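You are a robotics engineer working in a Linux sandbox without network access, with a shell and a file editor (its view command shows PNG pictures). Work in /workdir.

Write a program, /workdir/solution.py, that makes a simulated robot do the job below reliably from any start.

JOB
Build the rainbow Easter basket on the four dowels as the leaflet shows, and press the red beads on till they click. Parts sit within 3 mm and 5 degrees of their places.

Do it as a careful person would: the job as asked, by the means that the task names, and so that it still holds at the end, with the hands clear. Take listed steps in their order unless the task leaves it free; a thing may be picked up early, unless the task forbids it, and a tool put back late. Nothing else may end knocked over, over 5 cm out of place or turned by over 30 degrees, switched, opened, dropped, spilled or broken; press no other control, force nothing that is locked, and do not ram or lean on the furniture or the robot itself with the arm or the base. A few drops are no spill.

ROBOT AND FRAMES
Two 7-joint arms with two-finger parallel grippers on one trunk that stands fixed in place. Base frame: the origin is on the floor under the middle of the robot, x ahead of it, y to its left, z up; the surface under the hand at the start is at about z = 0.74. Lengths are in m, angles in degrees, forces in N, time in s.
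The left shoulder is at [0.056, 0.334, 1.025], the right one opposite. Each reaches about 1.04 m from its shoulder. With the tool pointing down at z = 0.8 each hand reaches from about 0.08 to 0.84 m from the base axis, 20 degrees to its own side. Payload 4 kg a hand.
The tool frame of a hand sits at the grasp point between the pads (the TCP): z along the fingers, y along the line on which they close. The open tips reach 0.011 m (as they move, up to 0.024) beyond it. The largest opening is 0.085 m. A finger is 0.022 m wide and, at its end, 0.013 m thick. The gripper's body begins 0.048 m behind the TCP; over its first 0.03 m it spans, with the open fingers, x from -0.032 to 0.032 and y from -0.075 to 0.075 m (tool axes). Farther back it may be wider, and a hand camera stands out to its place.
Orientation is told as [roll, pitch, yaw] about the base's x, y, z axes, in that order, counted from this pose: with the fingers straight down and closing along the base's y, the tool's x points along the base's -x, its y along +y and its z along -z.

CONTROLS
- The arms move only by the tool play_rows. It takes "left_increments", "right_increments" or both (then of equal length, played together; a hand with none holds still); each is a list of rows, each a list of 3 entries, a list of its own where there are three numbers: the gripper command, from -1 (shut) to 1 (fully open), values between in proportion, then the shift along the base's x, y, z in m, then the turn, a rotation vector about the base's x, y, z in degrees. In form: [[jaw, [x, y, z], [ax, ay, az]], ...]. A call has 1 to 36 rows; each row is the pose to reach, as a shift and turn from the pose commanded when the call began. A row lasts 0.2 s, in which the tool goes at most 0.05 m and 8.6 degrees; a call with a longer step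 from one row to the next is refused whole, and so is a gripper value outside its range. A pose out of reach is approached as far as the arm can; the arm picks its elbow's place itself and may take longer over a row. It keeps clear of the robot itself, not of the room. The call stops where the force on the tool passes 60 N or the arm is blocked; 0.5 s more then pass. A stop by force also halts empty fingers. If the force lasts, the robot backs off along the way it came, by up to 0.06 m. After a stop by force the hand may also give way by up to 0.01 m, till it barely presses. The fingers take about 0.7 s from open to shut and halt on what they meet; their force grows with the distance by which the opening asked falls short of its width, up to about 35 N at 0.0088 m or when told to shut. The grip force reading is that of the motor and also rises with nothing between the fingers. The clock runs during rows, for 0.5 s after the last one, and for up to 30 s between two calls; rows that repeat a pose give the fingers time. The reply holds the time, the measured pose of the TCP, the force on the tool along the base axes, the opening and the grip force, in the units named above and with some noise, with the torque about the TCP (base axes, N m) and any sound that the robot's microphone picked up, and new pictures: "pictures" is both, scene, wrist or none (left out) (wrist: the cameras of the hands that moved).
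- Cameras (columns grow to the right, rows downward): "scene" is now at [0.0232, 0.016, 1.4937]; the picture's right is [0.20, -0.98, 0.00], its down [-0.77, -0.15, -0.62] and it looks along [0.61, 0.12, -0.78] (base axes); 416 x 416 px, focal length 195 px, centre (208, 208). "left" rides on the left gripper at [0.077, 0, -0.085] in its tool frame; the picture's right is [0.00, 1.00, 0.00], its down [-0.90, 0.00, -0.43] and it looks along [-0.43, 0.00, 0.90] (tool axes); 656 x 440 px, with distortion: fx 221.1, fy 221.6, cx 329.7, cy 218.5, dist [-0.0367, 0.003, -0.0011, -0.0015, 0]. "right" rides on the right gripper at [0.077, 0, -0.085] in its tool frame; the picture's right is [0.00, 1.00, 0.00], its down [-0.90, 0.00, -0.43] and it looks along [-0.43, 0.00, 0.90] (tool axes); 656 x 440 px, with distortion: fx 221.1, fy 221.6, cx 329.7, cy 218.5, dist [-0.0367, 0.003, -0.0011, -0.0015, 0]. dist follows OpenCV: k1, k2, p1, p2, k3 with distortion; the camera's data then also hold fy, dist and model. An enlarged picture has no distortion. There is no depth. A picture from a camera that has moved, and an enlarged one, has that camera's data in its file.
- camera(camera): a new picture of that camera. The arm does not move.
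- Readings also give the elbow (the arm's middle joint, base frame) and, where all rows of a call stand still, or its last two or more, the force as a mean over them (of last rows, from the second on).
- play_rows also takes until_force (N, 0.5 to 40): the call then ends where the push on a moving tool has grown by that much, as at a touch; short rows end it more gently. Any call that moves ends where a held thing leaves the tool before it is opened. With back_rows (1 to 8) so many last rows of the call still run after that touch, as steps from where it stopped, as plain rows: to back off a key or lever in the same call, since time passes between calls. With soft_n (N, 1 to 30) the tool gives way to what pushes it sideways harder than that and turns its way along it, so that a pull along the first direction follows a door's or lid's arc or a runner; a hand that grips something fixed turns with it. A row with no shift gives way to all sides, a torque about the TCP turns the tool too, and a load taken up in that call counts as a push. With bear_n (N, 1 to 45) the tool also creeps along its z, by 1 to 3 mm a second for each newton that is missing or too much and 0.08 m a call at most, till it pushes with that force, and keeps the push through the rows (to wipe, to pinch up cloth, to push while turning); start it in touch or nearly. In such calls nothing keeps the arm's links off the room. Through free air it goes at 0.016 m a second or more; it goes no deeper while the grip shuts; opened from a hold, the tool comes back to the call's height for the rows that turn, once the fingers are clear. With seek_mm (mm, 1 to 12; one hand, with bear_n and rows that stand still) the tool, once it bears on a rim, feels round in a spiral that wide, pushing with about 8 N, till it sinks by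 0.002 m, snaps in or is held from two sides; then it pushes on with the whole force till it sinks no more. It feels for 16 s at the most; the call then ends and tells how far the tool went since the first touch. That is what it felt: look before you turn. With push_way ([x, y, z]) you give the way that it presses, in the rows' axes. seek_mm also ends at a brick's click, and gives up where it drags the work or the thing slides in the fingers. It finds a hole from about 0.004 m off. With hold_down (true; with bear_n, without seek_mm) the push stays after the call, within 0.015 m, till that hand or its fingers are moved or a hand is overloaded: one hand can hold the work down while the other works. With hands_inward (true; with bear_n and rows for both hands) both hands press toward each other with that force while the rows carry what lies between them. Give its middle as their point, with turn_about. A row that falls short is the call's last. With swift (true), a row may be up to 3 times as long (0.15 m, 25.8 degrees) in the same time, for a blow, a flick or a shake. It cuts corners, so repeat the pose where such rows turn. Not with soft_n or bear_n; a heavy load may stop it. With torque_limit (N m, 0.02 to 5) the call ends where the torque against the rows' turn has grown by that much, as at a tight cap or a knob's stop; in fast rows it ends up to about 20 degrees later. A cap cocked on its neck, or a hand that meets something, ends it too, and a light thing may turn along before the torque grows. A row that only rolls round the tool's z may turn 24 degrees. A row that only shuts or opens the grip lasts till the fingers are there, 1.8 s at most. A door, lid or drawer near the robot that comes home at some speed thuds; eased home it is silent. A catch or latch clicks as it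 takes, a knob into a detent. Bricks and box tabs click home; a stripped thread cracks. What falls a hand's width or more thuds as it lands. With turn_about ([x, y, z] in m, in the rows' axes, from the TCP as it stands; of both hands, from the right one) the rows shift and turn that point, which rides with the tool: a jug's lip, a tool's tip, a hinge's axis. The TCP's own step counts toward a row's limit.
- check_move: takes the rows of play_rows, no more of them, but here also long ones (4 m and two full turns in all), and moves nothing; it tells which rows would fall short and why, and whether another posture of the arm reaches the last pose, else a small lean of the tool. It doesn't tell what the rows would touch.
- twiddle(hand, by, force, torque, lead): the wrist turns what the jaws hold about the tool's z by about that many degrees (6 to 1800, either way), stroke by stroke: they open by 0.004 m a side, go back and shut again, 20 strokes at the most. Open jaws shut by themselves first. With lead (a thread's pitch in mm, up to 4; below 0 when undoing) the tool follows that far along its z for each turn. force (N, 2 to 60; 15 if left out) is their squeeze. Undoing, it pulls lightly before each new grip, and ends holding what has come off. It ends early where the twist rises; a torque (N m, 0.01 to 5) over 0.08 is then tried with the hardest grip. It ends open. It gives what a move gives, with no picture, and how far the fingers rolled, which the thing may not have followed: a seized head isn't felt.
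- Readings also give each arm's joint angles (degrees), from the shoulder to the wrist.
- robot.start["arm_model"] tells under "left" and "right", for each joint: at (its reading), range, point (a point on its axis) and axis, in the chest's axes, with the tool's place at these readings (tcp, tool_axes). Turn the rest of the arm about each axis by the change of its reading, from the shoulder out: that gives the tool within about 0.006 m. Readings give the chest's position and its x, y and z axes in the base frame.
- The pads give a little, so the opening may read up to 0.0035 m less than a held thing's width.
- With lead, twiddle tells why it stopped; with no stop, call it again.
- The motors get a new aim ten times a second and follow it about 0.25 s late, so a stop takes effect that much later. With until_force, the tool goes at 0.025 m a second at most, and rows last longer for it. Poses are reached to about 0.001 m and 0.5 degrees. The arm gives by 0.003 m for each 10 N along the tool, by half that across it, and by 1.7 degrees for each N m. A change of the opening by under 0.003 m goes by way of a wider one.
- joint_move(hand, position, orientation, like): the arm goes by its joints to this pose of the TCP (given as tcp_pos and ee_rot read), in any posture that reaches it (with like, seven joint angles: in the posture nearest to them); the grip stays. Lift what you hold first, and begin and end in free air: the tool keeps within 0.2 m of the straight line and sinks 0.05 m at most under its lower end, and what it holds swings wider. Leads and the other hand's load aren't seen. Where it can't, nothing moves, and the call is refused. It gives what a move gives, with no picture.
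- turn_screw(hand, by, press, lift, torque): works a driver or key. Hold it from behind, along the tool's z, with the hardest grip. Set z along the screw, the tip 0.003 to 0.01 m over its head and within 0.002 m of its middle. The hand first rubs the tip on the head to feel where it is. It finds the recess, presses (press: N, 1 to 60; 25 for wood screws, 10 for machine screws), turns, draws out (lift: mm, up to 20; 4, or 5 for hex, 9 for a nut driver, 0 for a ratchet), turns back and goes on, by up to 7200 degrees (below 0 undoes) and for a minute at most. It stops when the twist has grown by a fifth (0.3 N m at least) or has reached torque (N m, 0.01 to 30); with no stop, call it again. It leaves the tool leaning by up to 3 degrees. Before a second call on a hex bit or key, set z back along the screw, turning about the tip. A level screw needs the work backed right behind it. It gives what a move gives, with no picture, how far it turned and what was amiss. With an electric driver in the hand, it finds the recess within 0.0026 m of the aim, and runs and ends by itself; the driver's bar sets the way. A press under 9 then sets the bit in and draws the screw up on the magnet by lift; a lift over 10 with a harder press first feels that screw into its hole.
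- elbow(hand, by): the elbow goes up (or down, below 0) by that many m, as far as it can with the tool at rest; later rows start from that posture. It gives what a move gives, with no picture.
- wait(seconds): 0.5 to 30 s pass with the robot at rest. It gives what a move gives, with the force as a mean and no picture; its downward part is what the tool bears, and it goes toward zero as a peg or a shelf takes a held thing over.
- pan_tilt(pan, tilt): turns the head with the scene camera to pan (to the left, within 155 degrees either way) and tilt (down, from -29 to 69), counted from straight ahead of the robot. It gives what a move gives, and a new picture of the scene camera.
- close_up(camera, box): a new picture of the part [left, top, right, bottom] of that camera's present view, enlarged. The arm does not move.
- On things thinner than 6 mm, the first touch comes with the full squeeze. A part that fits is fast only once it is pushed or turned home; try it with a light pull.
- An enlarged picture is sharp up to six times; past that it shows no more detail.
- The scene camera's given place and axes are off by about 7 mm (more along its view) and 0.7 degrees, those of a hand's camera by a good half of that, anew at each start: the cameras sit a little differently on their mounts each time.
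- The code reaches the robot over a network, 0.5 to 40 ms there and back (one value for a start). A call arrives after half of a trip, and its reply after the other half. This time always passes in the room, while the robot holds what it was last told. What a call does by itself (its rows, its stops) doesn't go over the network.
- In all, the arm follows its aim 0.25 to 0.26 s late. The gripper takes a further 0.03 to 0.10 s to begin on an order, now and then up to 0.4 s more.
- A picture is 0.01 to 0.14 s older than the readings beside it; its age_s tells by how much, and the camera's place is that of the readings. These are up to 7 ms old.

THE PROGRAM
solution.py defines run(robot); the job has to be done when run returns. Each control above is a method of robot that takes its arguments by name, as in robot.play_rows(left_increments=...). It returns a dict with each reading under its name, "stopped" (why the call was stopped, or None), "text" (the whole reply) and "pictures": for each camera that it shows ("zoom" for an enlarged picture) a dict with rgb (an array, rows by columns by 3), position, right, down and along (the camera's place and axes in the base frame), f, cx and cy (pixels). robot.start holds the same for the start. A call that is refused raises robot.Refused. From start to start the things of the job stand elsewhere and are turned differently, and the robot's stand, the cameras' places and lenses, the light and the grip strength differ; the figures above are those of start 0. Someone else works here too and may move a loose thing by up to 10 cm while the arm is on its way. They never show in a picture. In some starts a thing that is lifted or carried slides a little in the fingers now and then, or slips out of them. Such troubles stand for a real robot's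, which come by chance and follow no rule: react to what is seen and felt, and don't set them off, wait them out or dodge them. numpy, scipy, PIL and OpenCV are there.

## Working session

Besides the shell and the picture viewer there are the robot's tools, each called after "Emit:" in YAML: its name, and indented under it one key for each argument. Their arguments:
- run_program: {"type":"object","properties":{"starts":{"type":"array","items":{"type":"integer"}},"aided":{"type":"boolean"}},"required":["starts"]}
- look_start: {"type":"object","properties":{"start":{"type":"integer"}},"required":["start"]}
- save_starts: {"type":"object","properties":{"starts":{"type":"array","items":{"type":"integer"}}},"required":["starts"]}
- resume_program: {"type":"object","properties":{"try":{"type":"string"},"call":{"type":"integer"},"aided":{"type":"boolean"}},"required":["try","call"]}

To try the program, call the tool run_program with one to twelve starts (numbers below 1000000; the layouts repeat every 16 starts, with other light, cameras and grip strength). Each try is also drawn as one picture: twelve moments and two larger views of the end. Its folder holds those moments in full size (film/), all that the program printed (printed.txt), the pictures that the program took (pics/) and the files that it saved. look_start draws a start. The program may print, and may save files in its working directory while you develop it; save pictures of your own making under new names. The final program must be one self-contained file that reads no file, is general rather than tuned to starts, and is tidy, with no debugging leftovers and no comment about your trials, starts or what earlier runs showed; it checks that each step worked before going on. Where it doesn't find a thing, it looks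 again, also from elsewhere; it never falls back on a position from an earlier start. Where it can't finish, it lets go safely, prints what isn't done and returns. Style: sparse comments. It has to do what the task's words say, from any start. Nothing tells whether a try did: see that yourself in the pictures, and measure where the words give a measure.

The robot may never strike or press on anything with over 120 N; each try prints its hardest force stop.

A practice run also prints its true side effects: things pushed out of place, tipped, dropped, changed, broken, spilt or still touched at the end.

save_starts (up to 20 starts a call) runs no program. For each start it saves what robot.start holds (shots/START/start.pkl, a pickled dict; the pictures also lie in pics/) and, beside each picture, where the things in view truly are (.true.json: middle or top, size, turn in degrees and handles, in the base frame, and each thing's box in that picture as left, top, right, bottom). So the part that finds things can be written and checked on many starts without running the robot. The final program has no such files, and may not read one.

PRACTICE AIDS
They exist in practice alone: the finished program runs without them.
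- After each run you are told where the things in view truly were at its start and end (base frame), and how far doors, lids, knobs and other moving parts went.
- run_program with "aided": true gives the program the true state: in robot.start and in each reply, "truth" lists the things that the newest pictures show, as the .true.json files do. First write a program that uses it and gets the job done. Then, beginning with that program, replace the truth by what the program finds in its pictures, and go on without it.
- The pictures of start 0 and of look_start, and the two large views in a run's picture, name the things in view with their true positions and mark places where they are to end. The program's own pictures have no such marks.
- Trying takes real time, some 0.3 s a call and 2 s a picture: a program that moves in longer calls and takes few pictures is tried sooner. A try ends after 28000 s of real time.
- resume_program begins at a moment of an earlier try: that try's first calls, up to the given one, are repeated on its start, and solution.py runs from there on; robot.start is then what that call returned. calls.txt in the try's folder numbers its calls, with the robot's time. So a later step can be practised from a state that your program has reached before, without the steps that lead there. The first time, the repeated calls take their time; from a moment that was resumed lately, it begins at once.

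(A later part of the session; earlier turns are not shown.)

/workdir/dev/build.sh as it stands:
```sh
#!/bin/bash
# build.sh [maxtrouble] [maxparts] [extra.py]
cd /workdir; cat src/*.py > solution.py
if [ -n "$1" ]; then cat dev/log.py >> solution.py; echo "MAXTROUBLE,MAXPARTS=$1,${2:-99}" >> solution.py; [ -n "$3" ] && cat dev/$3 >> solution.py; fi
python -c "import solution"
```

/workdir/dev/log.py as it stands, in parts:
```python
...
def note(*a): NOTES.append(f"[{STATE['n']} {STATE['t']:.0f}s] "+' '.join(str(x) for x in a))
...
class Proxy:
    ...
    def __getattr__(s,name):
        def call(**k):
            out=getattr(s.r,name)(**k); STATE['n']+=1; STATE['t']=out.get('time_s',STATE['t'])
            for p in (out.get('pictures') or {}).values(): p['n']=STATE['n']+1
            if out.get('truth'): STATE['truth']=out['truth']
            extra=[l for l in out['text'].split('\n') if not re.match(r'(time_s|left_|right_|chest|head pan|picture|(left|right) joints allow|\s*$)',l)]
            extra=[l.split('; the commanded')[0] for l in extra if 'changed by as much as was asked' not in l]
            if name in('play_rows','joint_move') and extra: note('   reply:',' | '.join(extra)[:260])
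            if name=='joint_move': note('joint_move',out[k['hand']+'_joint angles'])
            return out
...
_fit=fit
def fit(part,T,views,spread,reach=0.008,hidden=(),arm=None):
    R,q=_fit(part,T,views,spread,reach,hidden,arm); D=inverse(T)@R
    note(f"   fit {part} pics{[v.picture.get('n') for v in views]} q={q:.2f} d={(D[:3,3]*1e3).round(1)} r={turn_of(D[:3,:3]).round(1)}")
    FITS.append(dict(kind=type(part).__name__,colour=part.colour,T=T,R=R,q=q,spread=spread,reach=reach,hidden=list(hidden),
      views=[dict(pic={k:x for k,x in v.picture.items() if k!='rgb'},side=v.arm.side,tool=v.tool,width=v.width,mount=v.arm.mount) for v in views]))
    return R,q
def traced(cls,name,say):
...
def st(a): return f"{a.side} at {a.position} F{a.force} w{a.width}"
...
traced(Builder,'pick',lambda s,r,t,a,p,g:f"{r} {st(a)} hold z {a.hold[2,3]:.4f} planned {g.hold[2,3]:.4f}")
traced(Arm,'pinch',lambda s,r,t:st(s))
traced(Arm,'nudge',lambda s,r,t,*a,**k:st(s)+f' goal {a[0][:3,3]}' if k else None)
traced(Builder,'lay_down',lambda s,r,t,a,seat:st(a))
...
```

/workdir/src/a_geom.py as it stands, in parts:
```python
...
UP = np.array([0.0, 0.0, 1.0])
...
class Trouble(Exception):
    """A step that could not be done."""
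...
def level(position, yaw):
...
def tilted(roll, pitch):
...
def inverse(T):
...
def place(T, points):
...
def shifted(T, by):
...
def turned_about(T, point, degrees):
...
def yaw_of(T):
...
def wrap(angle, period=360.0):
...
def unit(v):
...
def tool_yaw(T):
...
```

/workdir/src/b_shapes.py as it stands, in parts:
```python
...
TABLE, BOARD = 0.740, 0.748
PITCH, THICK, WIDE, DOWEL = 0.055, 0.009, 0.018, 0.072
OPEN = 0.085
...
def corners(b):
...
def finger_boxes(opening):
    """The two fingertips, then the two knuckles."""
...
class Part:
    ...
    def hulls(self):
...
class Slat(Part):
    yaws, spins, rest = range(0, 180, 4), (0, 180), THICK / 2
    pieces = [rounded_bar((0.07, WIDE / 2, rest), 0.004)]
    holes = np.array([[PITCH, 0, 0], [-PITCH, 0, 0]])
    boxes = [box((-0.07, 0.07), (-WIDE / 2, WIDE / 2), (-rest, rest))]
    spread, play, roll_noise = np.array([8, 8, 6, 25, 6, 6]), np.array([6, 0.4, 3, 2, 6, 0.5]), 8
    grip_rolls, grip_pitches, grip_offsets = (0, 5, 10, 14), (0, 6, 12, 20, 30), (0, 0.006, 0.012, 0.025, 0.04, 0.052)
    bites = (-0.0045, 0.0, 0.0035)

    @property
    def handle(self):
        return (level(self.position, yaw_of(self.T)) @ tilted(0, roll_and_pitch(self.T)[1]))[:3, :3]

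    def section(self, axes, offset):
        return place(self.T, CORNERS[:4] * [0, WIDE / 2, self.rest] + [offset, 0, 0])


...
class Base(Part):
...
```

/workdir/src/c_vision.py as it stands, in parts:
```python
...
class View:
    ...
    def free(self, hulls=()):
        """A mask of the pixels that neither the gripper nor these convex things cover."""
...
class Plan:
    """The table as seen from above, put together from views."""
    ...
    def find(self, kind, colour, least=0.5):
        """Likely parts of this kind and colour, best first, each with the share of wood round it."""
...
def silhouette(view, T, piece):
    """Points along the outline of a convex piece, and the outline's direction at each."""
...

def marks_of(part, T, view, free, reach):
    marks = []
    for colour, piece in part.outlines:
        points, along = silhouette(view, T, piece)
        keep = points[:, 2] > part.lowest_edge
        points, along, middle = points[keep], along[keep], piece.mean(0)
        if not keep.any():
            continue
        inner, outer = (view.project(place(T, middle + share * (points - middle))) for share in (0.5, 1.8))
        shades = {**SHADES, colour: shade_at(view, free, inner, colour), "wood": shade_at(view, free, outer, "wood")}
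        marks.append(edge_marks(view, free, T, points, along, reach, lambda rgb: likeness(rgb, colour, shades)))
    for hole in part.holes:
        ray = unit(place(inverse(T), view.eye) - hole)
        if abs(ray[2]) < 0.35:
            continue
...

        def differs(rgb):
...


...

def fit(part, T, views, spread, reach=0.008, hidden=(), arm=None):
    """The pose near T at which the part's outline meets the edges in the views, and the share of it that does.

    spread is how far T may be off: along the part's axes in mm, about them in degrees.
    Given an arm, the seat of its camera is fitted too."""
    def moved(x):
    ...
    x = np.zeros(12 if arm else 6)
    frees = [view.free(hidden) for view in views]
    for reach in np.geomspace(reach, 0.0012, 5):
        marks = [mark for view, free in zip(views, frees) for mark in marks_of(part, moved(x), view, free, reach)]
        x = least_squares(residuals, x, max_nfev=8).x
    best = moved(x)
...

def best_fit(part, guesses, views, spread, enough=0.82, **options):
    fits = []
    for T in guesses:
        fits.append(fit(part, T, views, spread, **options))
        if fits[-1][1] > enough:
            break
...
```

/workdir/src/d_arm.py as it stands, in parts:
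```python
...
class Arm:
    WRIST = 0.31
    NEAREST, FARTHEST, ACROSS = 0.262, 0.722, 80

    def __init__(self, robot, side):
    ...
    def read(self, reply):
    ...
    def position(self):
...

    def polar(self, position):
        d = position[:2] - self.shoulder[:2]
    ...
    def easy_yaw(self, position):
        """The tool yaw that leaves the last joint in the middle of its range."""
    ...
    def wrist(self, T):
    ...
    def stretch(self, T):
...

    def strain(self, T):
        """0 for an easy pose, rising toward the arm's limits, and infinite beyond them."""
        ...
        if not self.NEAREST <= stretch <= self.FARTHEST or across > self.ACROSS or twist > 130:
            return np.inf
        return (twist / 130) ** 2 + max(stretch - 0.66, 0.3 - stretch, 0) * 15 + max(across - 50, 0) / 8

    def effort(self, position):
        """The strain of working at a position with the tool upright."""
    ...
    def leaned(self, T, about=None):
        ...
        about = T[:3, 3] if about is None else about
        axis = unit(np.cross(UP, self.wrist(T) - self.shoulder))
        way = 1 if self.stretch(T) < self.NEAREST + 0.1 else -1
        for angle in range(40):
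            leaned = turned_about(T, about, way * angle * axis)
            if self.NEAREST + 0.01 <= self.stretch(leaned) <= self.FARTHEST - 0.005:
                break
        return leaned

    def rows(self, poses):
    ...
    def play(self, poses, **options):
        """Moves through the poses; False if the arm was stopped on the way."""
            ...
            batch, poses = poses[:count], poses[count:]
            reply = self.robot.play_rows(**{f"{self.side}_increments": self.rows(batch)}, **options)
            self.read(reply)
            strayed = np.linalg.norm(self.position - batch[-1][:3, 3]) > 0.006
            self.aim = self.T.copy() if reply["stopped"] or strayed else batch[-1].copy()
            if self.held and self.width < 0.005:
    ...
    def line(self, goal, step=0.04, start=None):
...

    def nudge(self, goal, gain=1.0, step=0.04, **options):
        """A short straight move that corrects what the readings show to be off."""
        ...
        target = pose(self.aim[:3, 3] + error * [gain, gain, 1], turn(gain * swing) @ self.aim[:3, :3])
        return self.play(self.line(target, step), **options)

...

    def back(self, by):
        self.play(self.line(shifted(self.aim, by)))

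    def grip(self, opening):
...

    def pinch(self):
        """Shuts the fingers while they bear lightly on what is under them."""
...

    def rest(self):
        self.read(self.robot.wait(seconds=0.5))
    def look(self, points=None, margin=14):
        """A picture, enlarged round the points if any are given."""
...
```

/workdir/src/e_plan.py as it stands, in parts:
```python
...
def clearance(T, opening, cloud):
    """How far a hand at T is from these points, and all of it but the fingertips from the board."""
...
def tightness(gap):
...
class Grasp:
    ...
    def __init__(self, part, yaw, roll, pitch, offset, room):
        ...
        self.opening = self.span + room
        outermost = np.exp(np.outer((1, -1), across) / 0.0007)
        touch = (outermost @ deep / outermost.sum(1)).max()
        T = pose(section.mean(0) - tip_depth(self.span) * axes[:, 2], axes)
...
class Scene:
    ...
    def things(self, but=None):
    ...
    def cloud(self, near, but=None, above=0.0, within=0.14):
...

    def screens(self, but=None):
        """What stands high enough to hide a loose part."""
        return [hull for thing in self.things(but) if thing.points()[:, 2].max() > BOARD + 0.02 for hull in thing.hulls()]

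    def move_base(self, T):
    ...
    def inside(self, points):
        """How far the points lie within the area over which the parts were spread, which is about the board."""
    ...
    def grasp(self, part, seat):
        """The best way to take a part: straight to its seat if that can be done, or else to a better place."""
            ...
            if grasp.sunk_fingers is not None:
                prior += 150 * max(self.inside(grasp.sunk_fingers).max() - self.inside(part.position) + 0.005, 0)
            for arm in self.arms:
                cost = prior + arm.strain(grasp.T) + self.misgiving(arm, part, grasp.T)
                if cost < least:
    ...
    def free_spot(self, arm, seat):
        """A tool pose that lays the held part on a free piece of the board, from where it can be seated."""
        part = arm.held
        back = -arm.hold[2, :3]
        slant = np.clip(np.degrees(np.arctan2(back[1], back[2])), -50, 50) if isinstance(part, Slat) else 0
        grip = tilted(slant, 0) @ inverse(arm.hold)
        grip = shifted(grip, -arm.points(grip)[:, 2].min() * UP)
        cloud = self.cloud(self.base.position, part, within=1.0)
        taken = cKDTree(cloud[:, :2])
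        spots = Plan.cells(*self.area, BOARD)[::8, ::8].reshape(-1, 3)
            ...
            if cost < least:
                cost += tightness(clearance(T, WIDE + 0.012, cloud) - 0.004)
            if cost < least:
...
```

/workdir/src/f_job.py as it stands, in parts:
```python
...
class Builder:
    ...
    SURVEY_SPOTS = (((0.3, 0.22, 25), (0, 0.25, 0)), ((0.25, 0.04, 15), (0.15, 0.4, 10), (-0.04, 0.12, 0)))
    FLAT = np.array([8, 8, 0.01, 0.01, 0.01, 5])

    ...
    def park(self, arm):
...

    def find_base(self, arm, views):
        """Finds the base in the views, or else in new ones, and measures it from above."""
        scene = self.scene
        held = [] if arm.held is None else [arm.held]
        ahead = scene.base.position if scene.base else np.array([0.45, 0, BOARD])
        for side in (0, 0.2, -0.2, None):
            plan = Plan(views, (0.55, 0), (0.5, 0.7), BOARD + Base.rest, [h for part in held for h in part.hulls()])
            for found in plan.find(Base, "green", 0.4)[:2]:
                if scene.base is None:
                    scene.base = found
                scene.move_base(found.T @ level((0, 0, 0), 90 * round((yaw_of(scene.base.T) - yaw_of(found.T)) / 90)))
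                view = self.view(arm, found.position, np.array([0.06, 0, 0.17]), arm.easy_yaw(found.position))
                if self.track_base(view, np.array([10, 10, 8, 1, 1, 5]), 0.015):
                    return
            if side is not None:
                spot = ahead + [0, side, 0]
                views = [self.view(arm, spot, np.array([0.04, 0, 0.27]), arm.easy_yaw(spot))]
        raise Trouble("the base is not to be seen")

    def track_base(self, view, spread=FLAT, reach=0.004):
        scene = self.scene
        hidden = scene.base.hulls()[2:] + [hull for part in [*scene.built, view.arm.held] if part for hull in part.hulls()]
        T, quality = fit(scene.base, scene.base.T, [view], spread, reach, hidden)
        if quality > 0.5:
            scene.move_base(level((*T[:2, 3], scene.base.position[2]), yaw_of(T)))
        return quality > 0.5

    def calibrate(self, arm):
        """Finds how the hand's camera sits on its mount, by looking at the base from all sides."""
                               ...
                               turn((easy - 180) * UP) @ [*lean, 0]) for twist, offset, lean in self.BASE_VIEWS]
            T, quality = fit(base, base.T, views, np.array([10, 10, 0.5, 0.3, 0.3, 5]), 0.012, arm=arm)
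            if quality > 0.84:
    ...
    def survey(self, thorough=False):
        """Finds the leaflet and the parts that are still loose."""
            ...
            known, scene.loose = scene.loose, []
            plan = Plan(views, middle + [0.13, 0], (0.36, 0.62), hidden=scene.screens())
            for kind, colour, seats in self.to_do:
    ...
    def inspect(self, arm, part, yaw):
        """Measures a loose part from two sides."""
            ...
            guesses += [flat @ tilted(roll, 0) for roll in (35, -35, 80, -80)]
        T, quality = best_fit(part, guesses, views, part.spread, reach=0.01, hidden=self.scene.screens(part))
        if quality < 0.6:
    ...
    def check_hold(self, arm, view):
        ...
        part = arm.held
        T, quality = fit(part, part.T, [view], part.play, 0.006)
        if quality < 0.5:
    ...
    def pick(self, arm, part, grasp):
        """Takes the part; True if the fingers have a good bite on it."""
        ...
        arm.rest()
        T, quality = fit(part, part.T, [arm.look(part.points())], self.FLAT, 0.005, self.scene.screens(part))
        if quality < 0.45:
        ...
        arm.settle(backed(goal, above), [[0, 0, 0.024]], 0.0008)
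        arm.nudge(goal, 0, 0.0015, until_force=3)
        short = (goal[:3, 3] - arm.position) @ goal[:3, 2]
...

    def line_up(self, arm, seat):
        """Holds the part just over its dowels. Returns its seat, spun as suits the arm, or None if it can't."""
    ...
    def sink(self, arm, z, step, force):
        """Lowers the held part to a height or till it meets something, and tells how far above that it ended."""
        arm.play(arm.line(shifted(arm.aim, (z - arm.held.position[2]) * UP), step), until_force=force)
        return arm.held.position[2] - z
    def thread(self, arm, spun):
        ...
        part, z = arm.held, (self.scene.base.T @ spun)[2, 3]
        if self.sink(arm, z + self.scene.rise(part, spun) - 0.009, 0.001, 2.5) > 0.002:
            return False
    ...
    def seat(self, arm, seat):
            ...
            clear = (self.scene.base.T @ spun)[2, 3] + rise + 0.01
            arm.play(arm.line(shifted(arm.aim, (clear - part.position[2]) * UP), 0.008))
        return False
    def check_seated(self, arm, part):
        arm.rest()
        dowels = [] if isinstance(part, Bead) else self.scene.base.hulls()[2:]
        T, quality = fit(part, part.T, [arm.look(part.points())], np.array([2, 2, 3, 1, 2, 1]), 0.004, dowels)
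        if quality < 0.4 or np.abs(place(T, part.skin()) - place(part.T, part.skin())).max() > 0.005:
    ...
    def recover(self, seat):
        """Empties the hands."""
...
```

View /workdir/v.png

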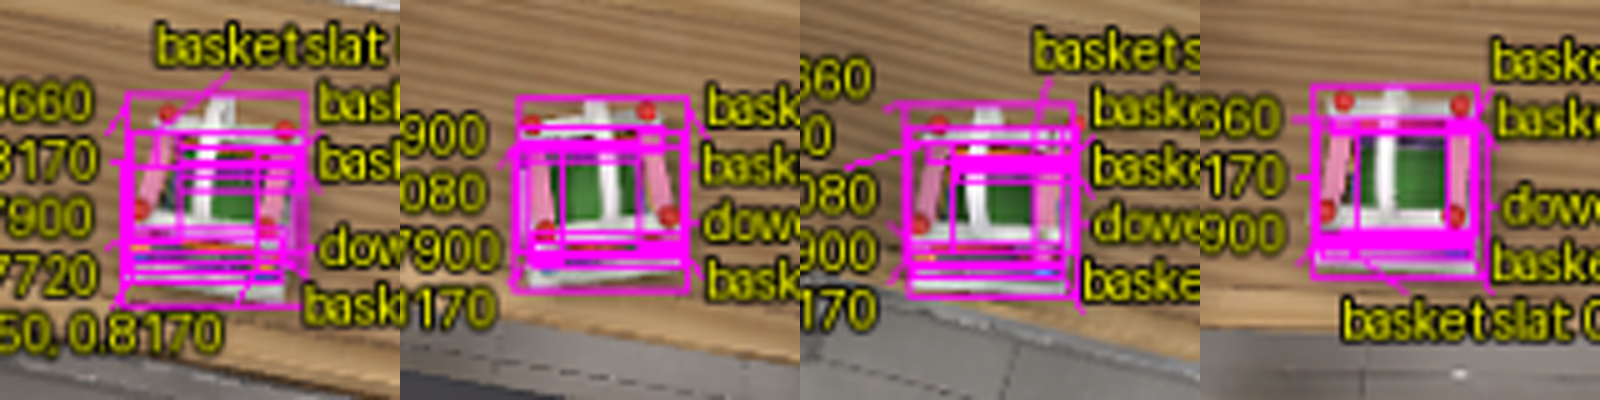

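```bash
cd /workdir; cp -r src dev/src_013; python - <<'E'
import re
def sub(f,a,b):
    s=open(f).read(); assert s.count(a)==1,(f,a,s.count(a)); open(f,'w').write(s.replace(a,b))
V='src/c_vision.py'; A='src/d_arm.py'; P='src/e_plan.py'; J='src/f_job.py'; S='src/b_shapes.py'
sub(V,'''def marks_of(part, T, view, free, reach):
    marks = []
    for colour, piece in part.outlines:
        points, along = silhouette(view, T, piece)
        keep = points[:, 2] > part.lowest_edge
        points, along, middle = points[keep], along[keep], piece.mean(0)
        if not keep.any():
            continue
        inner, outer''','''def edges_of(part, T, view):
    for colour, piece in part.outlines:
        points, along = silhouette(view, T, piece)
        keep = points[:, 2] > part.lowest_edge
        if keep.any():
            yield colour, piece.mean(0), points[keep], along[keep]


def screens(part, T, view, things):
    """The boxes of the things that hide some of the part's outline."""
    outline = place(T, np.vstack([part.holes] + [edge[2] for edge in edges_of(part, T, view)])) + 0.003 * UP
    for thing in things:
        start, end = place(inverse(thing.T), outline), place(inverse(thing.T), view.eye)
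        for b in thing.boxes[thing.footprint.stop if thing is part else 0:]:
            cuts = (corners(b)[[0, -1], None] - start) / (end - start + 1e-9)
            if (cuts.min(0).max(1, initial=0) <= cuts.max(0).min(1, initial=1)).any():
                yield place(thing.T, corners(b))


def marks_of(part, T, view, free, reach):
    marks = []
    for colour, middle, points, along in edges_of(part, T, view):
        inner, outer''')
sub(V,'''def fit(part, T, views, spread, reach=0.008, hidden=(), arm=None):
    """The pose near T at which the part's outline meets the edges in the views, and the share of it that does.

    spread is how far T may be off: along the part's axes in mm, about them in degrees.
    Given an arm, the seat of its camera is fitted too."""''','''def fit(part, T, views, spread, reach, things, riders=(), arm=None):
    """The pose near T at which the part's outline meets the edges in the views, and the share of it that does.

    spread is how far T may be off: along the part's axes in mm, about them in degrees. The things may hide the
    part, and the riders move with it. Given an arm, the seat of its camera is fitted too."""''')
sub(V,'''    frees = [view.free(hidden) for view in views]
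    for reach in np.geomspace(reach, 0.0012, 5):
        marks = [mark for view, free in zip(views, frees) for mark in marks_of(part, moved(x), view, free, reach)]
''','''    members = [(member, inverse(part.T) @ member.T) for member in (part, *riders)]
    sights = [(member, seat, view, view.free(screens(member, T @ seat, view, things)))
              for member, seat in members for view in views]
    for reach in np.geomspace(reach, 0.0012, 5):
        marks = [dict(mark, points=place(seat, mark["points"])) for member, seat, view, free in sights
                 for mark in marks_of(member, moved(x) @ seat, view, free, reach) if mark["shown"]]
''')
sub(V,'''def best_fit(part, guesses, views, spread, enough=0.82, **options):
    fits = []
    for T in guesses:
        fits.append(fit(part, T, views, spread, **options))
        if fits[-1][1] > enough:''','''def best_fit(part, guesses, views, things):
    fits = []
    for T in guesses:
        fits.append(fit(part, T, views, part.spread, 0.01, things))
        if fits[-1][1] > 0.82:''')
# arm
sub(A,'''    NEAREST, FARTHEST, ACROSS = 0.262, 0.722, 80
''','''    NEAREST, FARTHEST, ACROSS, BERTH = 0.262, 0.722, 80, 0.19
''')
sub(A,'''    def strain(self, T):''','''    def berth(self, T):
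        """The level way from the other shoulder to the wrist."""
        return (self.wrist(T) - self.shoulder * [1, -1, 1]) * [1, 1, 0]

    def strain(self, T):''')
sub(A,'''            return np.inf
        return (twist''','''            return np.inf
        if np.linalg.norm(self.berth(T)) < self.BERTH:
            return np.inf
        return (twist''')
sub(A,'''        axis = unit(np.cross(UP, self.wrist(T) - self.shoulder))
        way = 1 if self.stretch(T) < self.NEAREST + 0.1 else -1
        for angle in range(40):
            leaned = turned_about(T, about, way * angle * axis)
            if self.NEAREST + 0.01 <= self.stretch(leaned) <= self.FARTHEST - 0.005:
                break
        return leaned
''','''        for _ in range(40):
            if self.stretch(T) < self.NEAREST + 0.01:
                way = self.wrist(T) - self.shoulder
            elif self.stretch(T) > self.FARTHEST - 0.005:
                way = self.shoulder - self.wrist(T)
            elif np.linalg.norm(self.berth(T)) < self.BERTH:
                way = self.berth(T)
            else:
                break
            T = turned_about(T, about, unit(np.cross(UP, way)))
        return T
''')
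sub(A,'''    def nudge(self, goal, gain=1.0, step=0.04, **options):''','''    def nudge(self, goal, gain=1.0):''')
sub(A,'''        return self.play(self.line(target, step), **options)''','''        self.play(self.line(target))''')
sub(A,'''    def back(self, by):
        self.play(self.line(shifted(self.aim, by)))
''','''    def shift(self, by, step=0.04, **options):
        return self.play(self.line(shifted(self.aim, by), step), **options)
''')
s=open(A).read(); i=s.index('    def pinch'); j=s.index('    def rest'); open(A,'w').write(s[:i]+s[j:])
sub(A,'''if reply["stopped"] or strayed else''','''if reply["stopped"] or strayed or "bear_n" in options else''')
# shapes
sub(S,"bites = (-0.0045, 0.0, 0.0035)","bites = (-0.003, 0.0, 0.0035)")
sub(S,"np.array([6, 0.4, 3, 2, 6, 0.5]), 8","np.array([6, 0.4, 3, 2, 6, 0.5]), 11")
# planner
sub(P,'''        outermost = np.exp(np.outer((1, -1), across) / 0.0007)
''','''        outermost = np.array([across > across.max() - 0.003, across < across.min() + 0.003])
''')
sub(P,'''    def screens(self, but=None):
        """What stands high enough to hide a loose part."""
        return [hull for thing in self.things(but) if thing.points()[:, 2].max() > BOARD + 0.02 for hull in thing.hulls()]
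''','''    def tall_hulls(self):
        return [hull for thing in self.things() if thing.points()[:, 2].max() > BOARD + 0.02 for hull in thing.hulls()]
''')
sub(P,'''                prior += 150 * max(self.inside(grasp.sunk_fingers).max() - self.inside(part.position) + 0.005, 0)
''','''                prior += 150 * max(self.inside(grasp.sunk_fingers).max() - self.inside(part.position) + 0.005, 0)
                prior += 150 * (max(part.grip_offsets) - abs(style[3]))
''')
sub(P,'''        back = -arm.hold[2, :3]
        slant = np.clip(np.degrees(np.arctan2(back[1], back[2])), -50, 50) if isinstance(part, Slat) else 0
        grip = tilted(slant, 0) @ inverse(arm.hold)
''','''        grip = tilted(arm.slant(), 0) @ inverse(arm.hold)
''')
sub(A,'''    def polar(self, position):''','''    def slant(self):
        """How far a held slat is rolled about its length when the fingers are level."""
        return np.degrees(np.arctan2(-self.hold[2, 1], -self.hold[2, 2])) if isinstance(self.held, Slat) else 0

    def polar(self, position):''')
# job
s=open(J).read()
i=s.index('    def find_base'); j=s.index('    def calibrate')
s=s[:i]+'''    def find_base(self, arm, views):
        """Finds the base in the views, or else in new ones, and measures it from above."""
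        scene = self.scene
        before = scene.base.T if scene.base else level((0.45, 0, BOARD + Base.rest), 0)
        for side in (0, 0.2, -0.2, 0, 0.3, -0.3):
            plan = Plan(views, (0.55, 0), (0.5, 0.7), before[2, 3], arm.held.hulls() if arm.held else ())
            found = plan.find(Base, "green", 0.35)
            spot = found[0].position if found else before[:3, 3] + [0, side, 0]
            if found:
                scene.base = scene.base or found[0]
                scene.move_base(level(spot, yaw_of(before) + wrap(yaw_of(found[0].T) - yaw_of(before), 90)))
            views = [self.view(arm, spot, np.array([0.07, 0, 0.19 if found else 0.27]), arm.easy_yaw(spot))]
            if found and all(self.track_base(views[0], self.ROUGH, reach) for reach in (0.015, 0.005)):
                return
        if scene.base:
            scene.move_base(before)
        raise Trouble("the base is not to be seen")

    def track_base(self, view, spread=FLAT, reach=0.004):
        scene = self.scene
        T, quality = fit(scene.base, scene.base.T, [view], spread, reach, scene.things(), scene.built[-6:])
        if quality > 0.5:
            scene.move_base(level((*T[:2, 3], scene.base.position[2]), yaw_of(T)))
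        return quality > 0.5

'''+s[j:]
open(J,'w').write(s)
sub(J,"    FLAT = np.array([8, 8, 0.01, 0.01, 0.01, 5])","    FLAT, ROUGH = np.array([8, 8, 0.01, 0.01, 0.01, 5]), np.array([10, 10, 8, 1, 1, 5])")
sub(J,"0.012, arm=arm)","0.012, [base], arm=arm)")
sub(J,"hidden=scene.screens())","hidden=scene.tall_hulls())")
sub(J,"best_fit(part, guesses, views, part.spread, reach=0.01, hidden=self.scene.screens(part))","best_fit(part, guesses, views, self.scene.things())")
sub(J,"part.play, 0.006)","part.play, 0.006, [part])")
sub(J,"0.005, self.scene.screens(part))","0.005, self.scene.things())")
s=open(J).read()
i=s.index('        arm.nudge(goal, 0, 0.0015, until_force=3)'); j=s.index('    def line_up')
s=s[:i]+'''        arm.shift(arm.gap_to(goal) * goal[:3, 2], 0.0015, until_force=3)
        if arm.gap_to(goal) > 0.003 and grasp.sunk_fingers is not None and isinstance(part, Slat):
            self.rake(arm, goal)
        short = arm.gap_to(goal)
        if grasp.bite - short < part.bites[0] - 0.001:
            raise Trouble(f"the fingers met something beside the {part}")
        arm.grip(0)
        if not isinstance(part, Slat) and abs(arm.width - grasp.span) > 0.004 or not 0.007 < arm.width < 0.024:
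            raise Trouble(f"the fingers missed the {part}")
        arm.held, arm.hold = part, shifted(grasp.hold, short * UP)
        arm.shift(0.012 * UP, 0.004)
        arm.shift(0.03 * UP)
        part.failed = []
        return grasp.bite - short >= part.bites[1] - 0.001

    def rake(self, arm, goal):
        """Draws a slat off the board's edge till the finger that bears on the board sinks in between them."""
        ways = np.outer((1, -1), unit(goal[:3, 1] * [1, 1, 0]))
        outward = min(ways, key=lambda way: self.scene.inside(goal[:3, 3] + 0.02 * way))
        for _ in range(8):
            arm.shift(0.0035 * outward, 0.001, bear_n=2, push_way=[0, 0, -1])
            if arm.position[2] - goal[2, 3] < 0.003:
                break
        arm.shift(0.001 * UP)

    def let_go(self, arm, way):
        arm.held = None
        arm.grip(arm.width + 0.011)
        arm.shift(way, 0.015)

    def lay_down(self, arm, seat):
        part, slant, goal = arm.held, arm.slant(), self.scene.free_spot(arm, seat)
        self.reach(arm, shifted(goal, 0.015 * UP))
        arm.shift(-0.027 * UP, 0.0015, until_force=2.5)
        arm.shift(0.0005 * UP)
        part.T = level((*part.position[:2], BOARD + part.rest), yaw_of(part.T))
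        if abs(slant) > 55:
            self.topple(arm, part)
        self.let_go(arm, -0.04 * goal[:3, 2])

    def topple(self, arm, part):
        """Tips over a slat that stands on its edge between the fingers."""
        arm.held = None
        arm.grip(0.045)
        lowest = place(arm.T, corners(finger_boxes(arm.opening)[0]))[:, 2].min()
        arm.shift((BOARD + 0.013 - lowest) * UP)
        arm.shift(0.031 * unit(arm.T[:3, 1] * [1, 1, 0]), 0.003)
        part.T = shifted(part.T, 0.014 * arm.T[:3, 1])

'''+s[j:]
s=s.replace("arm.play(arm.line(shifted(arm.aim, (z - arm.held.position[2]) * UP), step), until_force=force)","arm.shift((z - arm.held.position[2]) * UP, step, until_force=force)")
s=s.replace("arm.play(arm.line(shifted(arm.aim, (clear - part.position[2]) * UP), 0.008))","arm.shift((clear - part.position[2]) * UP, 0.008)")
s=s.replace("- 0.009, 0.001, 2.5)","- 0.009, 0.001, 5)")
s=s.replace('''        dowels = [] if isinstance(part, Bead) else self.scene.base.hulls()[2:]
        T, quality = fit(part, part.T, [arm.look(part.points())], np.array([2, 2, 3, 1, 2, 1]), 0.004, dowels)''','''        view = arm.look(part.points())
        T, quality = fit(part, part.T, [view], np.array([2, 2, 3, 1, 2, 1]), 0.004, self.scene.things())''')
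open(J,'w').write(s)
sub(A,'''    def shift(self, by''','''    def gap_to(self, goal):
        return (goal[:3, 3] - self.position) @ goal[:3, 2]

    def shift(self, by''')
L='dev/log.py'
sub(L,'''def fit(part,T,views,spread,reach=0.008,hidden=(),arm=None):
    R,q=_fit(part,T,views,spread,reach,hidden,arm)''','''def fit(part,T,views,spread,reach,things,riders=(),arm=None):
    R,q=_fit(part,T,views,spread,reach,things,riders,arm)''')
sub(L,"hidden=list(hidden),","things=[(type(t).__name__,t.colour,t.T.copy(),t is part,t in riders) for t in things],")
sub(L,'''traced(Arm,'pinch',lambda s,r,t:st(s))
traced(Arm,'nudge',lambda s,r,t,*a,**k:st(s)+f' goal {a[0][:3,3]}' if k else None)''','''traced(Arm,'shift',lambda s,r,t,*a,**k:st(s)+f' by {a[0]}' if k and not(s.held and s.held.position[2]>.765) else None)
traced(Builder,'topple',lambda s,r,t,a,p:st(a))''')
sub(L,"extra=[l.split('; the commanded')[0] for l in extra if 'changed by as much as was asked' not in l]","extra=[l.split('; the commanded')[0] for l in extra if 'changed by as much as was asked' not in l and 'stops so far' not in l]")
E
grep -n "screens\|\.back(" src/*.py; dev/build.sh; cd dev; python t10.py 1 2 11 14 15 5 6 13 | cut -c1-170
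```

```text
src/c_vision.py:201:def screens(part, T, view, things):
src/c_vision.py:254:    sights = [(member, seat, view, view.free(screens(member, T @ seat, view, things)))
start 1 [0.452 0.075 0.767] [0.786 0.153 0.74 ] 15
   Slat [0.488 0.254 0.752] 0 left direct lean [ 0. -0.] off 0.0 bite 3.5 room 9 tw -81 clr 3 t 3.7
   Slat [0.735 0.069 0.744] 0 left RELAY lean [-6. -0.] off 0.052 bite 2.4 room 9 tw -71 clr 6 t 4.4
   Slat [0.449 0.275 0.752] 0 left direct lean [ 0. -0.] off 0.0 bite 3.5 room 9 tw -81 clr 3 t 3.5
   Slat [ 0.348 -0.085  0.749] 90 right RELAY lean [ 0. -0.] off 0.0 bite 0.5 room 14 tw 48 clr 12 t 4.6
   Bead [0.716 0.207 0.747]  left direct lean [ 0. -0.] off 0.0 bite 6.5 room 14 tw 11 clr 8 t 0.3
start 2 [0.302 0.075 0.767] [0.624 0.105 0.74 ] 15
   Slat [ 0.299 -0.125  0.752] 0 left direct lean [-6.  0.] off 0.0 bite 2.4 room 14 tw -30 clr 15 t 2.3
   Slat [ 0.422 -0.263  0.752] 0 left direct lean [-6.  0.] off 0.0 bite 2.4 room 14 tw -34 clr 21 t 2.0
   Slat [0.286 0.395 0.752] 0 left direct lean [-5.  4.] off -0.0 bite 2.4 room 14 tw 33 clr 32 t 1.9
   Slat [ 0.581 -0.005  0.744] 0 left RELAY lean [ 0. -5.] off -0.052 bite 0.3 room 9 tw -50 clr 9 t 7.6
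   Slat [ 0.564 -0.212  0.752] 6 right direct lean [ 0. -0.] off 0.0 bite 3.5 room 14 tw 20 clr 37 t 2.1
   Slat [ 0.245 -0.125  0.752] 0 right direct lean [ 0. -0.] off 0.0 bite 3.5 room 14 tw 40 clr 15 t 2.1
   Slat [0.195 0.306 0.744] 0 right RELAY lean [12.  0.] off 0.051 bite 1.2 room 9 tw 17 clr 27 t 2.8
   Slat [ 0.366 -0.223  0.752] 0 left direct lean [-6.  2.] off 0.0 bite 2.4 room 14 tw -47 clr 14 t 2.1
   Slat [0.564 0.298 0.744] 0 left RELAY lean [ 0. -0.] off -0.052 bite 3.5 room 9 tw -79 clr 8 t 4.5
   Bead [0.304 0.297 0.755]  left direct lean [2. 6.] off 0.0 bite 5.4 room 14 tw -6 clr 33 t 0.2
start 11 [0.352 0.075 0.767] [0.684 0.071 0.74 ] 15
   Slat [0.248 0.103 0.744] 0 left RELAY lean [-12.   0.] off -0.051 bite 1.2 room 5 tw -42 clr 4 t 6.7
   Slat [0.295 0.275 0.752] 0 left direct lean [ 6. -0.] off 0.0 bite 2.4 room 14 tw -70 clr 29 t 1.3
   Bead [0.632 0.333 0.747]  left direct lean [ 0. -0.] off 0.0 bite 6.5 room 9 tw 0 clr 3 t 0.3
start 14 [0.367 0.018 0.767] [ 0.709 -0.03   0.74 ] 15
   Slat [0.619 0.267 0.752] 11 left RELAY lean [ 0. -0.] off 0.0 bite 1.8 room 14 tw -59 clr 28 t 5.1
   Slat [ 0.254 -0.175  0.744] 0 right RELAY lean [ 0. -0.] off -0.052 bite 3.5 room 9 tw 43 clr 19 t 4.2
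start 15 [0.418 0.174 0.767] [0.988 0.55  0.74 ] 15
   Slat [0.296 0.22  0.744] 0 left RELAY lean [ 0. -0.] off -0.052 bite 3.5 room 9 tw -58 clr 7 t 5.1
   Slat [ 0.701 -0.083  0.752] 4 right direct lean [-1. -6.] off 0.0 bite 2.4 room 14 tw -28 clr 36 t 0.9
   Bead [0.294 0.478 0.747]  left direct lean [ 0. -0.] off 0.0 bite 6.5 room 14 tw -31 clr 29 t 0.3
start 5 [0.402 0.125 0.767] [0.748 0.177 0.74 ] 15
   Slat [0.691 0.246 0.744] 0 left RELAY lean [-10.  -8.] off -0.051 bite -1.9 room 9 tw -65 clr 5 t 4.8
   Bead [0.294 0.384 0.747]  left direct lean [0. 6.] off 0.0 bite 5.4 room 14 tw -10 clr 29 t 0.3
start 6 [0.417 0.206 0.767] [0.809 0.12  0.74 ] 15
   Slat [0.744 0.086 0.744] 0 left RELAY lean [-20.  -4.] off -0.049 bite -0.3 room 9 tw -63 clr 13 t 3.5
   Slat [ 0.353 -0.154  0.75 ] 22 right RELAY lean [ -1. -10.] off 0.0 bite 2.4 room 14 tw 47 clr 25 t 5.3
start 13 [0.367 0.045 0.767] [0.763 0.073 0.74 ] 15
   Slat [ 0.683 -0.126  0.744] 0 right RELAY lean [ 0. -0.] off -0.052 bite 3.5 room 9 tw 51 clr 12 t 4.0
   Slat [0.483 0.105 0.752] 0 right RELAY lean [ 0. -0.] off -0.052 bite 3.5 room 14 tw 39 clr 12 t 8.5
   Slat [0.345 0.275 0.752] 0 left direct lean [ 0. -0.] off -0.006 bite 3.5 room 9 tw -79 clr 4 t 2.7
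   Slat [0.386 0.272 0.752] 0 left direct lean [ 0. -0.] off -0.006 bite 3.5 room 9 tw -73 clr 4 t 2.7
   Hoop [0.618 0.095 0.748]  left direct lean [ 0. -0.] off 0.0 bite 8.0 room 14 tw 16 clr 77 t 0.0
   Bead [0.67  0.299 0.747]  left direct lean [ 0. -0.] off 0.0 bite 6.5 room 14 tw 3 clr 19 t 0.3
```

```bash
cd /workdir; python - <<'E'
def sub(f,a,b):
    s=open(f).read(); assert s.count(a)==1,(f,a,s.count(a)); open(f,'w').write(s.replace(a,b))
J='src/f_job.py'; P='src/e_plan.py'
sub(J,"arm.grip(0.045)","arm.grip(0.04)"); sub(J,"arm.shift(0.031 * unit","arm.shift(0.026 * unit")
sub(P,"cost += tightness(clearance(T, WIDE + 0.012, cloud) - 0.004)","cost += tightness(min(clearance(T, opening, cloud) for opening in openings) - 0.004)")
sub(P,"        cloud = self.cloud(self.base.position, part, within=1.0)\n","        openings = [WIDE + 0.012] + [OPEN] * (abs(arm.slant()) > Slat.standing)\n        cloud = self.cloud(self.base.position, part, within=1.0)\n")
sub(P,"[OPEN] * (abs(arm.slant()) > Slat.standing)","([OPEN] if abs(arm.slant()) > Slat.standing else [])")
sub(J,"abs(slant) > 55","abs(slant) > Slat.standing")
sub('src/b_shapes.py',"    bites = (-0.003, 0.0, 0.0035)","    bites, standing = (-0.003, 0.0, 0.0035), 55")
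E
cat > dev/odd.py <<'E'
def truths(name):
    t=STATE['truth']; t=t.get('things',t) if isinstance(t,dict) else t
    return [(x['centre'],x['yaw'],x['tilt']) for x in (t or []) if name in x['name']]
def drop_test(self):
    sc=self.scene; k=0
    for part in [p for p in sc.loose if not isinstance(p,Slat)][::-1]:
        seat=[s for _,c,s in self.to_do if c==part.colour][0][0]
        for rep in range(2 if isinstance(part,Bead) else 1):
          note('======',part,part.position); k+=1
          try:
            arm,g,_=sc.grasp(part,seat); self.inspect(arm,part,tool_yaw(g.T)); note('TRUTH',truths(type(part).__name__.lower()))
            if rep and k%4!=2: break
            arm,g,d=sc.grasp(part,seat); self.pick(arm,part,g)
            goal=sc.free_spot(arm,seat); h=(.1,.03)[rep]
            self.reach(arm,shifted(goal,[0,.06,h]))
            rows=arm.rows(arm.line(shifted(arm.aim,[0,-.12,0]),.03))
            for r in rows: r[0]=-.3
            arm.held=None; arm.read(arm.robot.play_rows(**{arm.side+'_increments':rows})); arm.aim=arm.T.copy(); arm.opening=OPEN
            arm.shift(.05*UP); arm.rest(); arm.rest(); v=self.view(arm,goal[:3,3],np.array([.04,0,.2]),tool_yaw(arm.T))
            note('DROPPED at',goal[:3,3],h,'TRUTH',truths(type(part).__name__.lower()))
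            f=Plan([v],goal[:2,3],(.2,.2),hidden=sc.tall_hulls() if isinstance(part,Bead) else ()).find(type(part),part.colour)
            f=[q for q in f if all(np.linalg.norm(q.position-o.position)>.012 for o in sc.loose if o is not part and o.colour==part.colour)]
            if not f: break
            part.T=f[0].T
          except Trouble as e: print(e); self.recover(seat); break
def build(self):
    for arm in self.arms: self.park(arm)
    self.find_base(self.arms[0], [arm.first for arm in self.arms])
    for arm in self.arms: self.calibrate(arm)
    self.survey(); sc=self.scene
    if min(np.linalg.norm(sc.base.position[:2]-q) for q in([.505,.126],[.35,.071]))<.003: return drop_test(self)
    for part in sorted(sc.loose,key=lambda p:p.position[1]):
        if sc.inside(part.position)>.03 or not isinstance(part,Slat) or abs(wrap(yaw_of(part.T)-90,180))>10: continue
        seats=[s for k,c,s in self.to_do if c==part.colour][0]; seat=min(seats,key=lambda T:abs((sc.base.T@T)[1,3]-part.position[1]))
        note('======',part,part.position)
        for attempt in range(4):
            try:
                arm,g,_=sc.grasp(part,seat); self.inspect(arm,part,tool_yaw(g.T))
                if part.position[2]>BOARD+.004 and abs(part.T[2,2])>.995: break
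                arm,g,d=sc.grasp(part,seat); self.pick(arm,part,g)
                self.lay_down(arm,seat)
            except Trouble as e:
                print(e); self.recover(seat)
                if 'slipped' in str(e): break
Builder.build=build
E
dev/build.sh 6 99 odd.py
```

```text
(no output)
```

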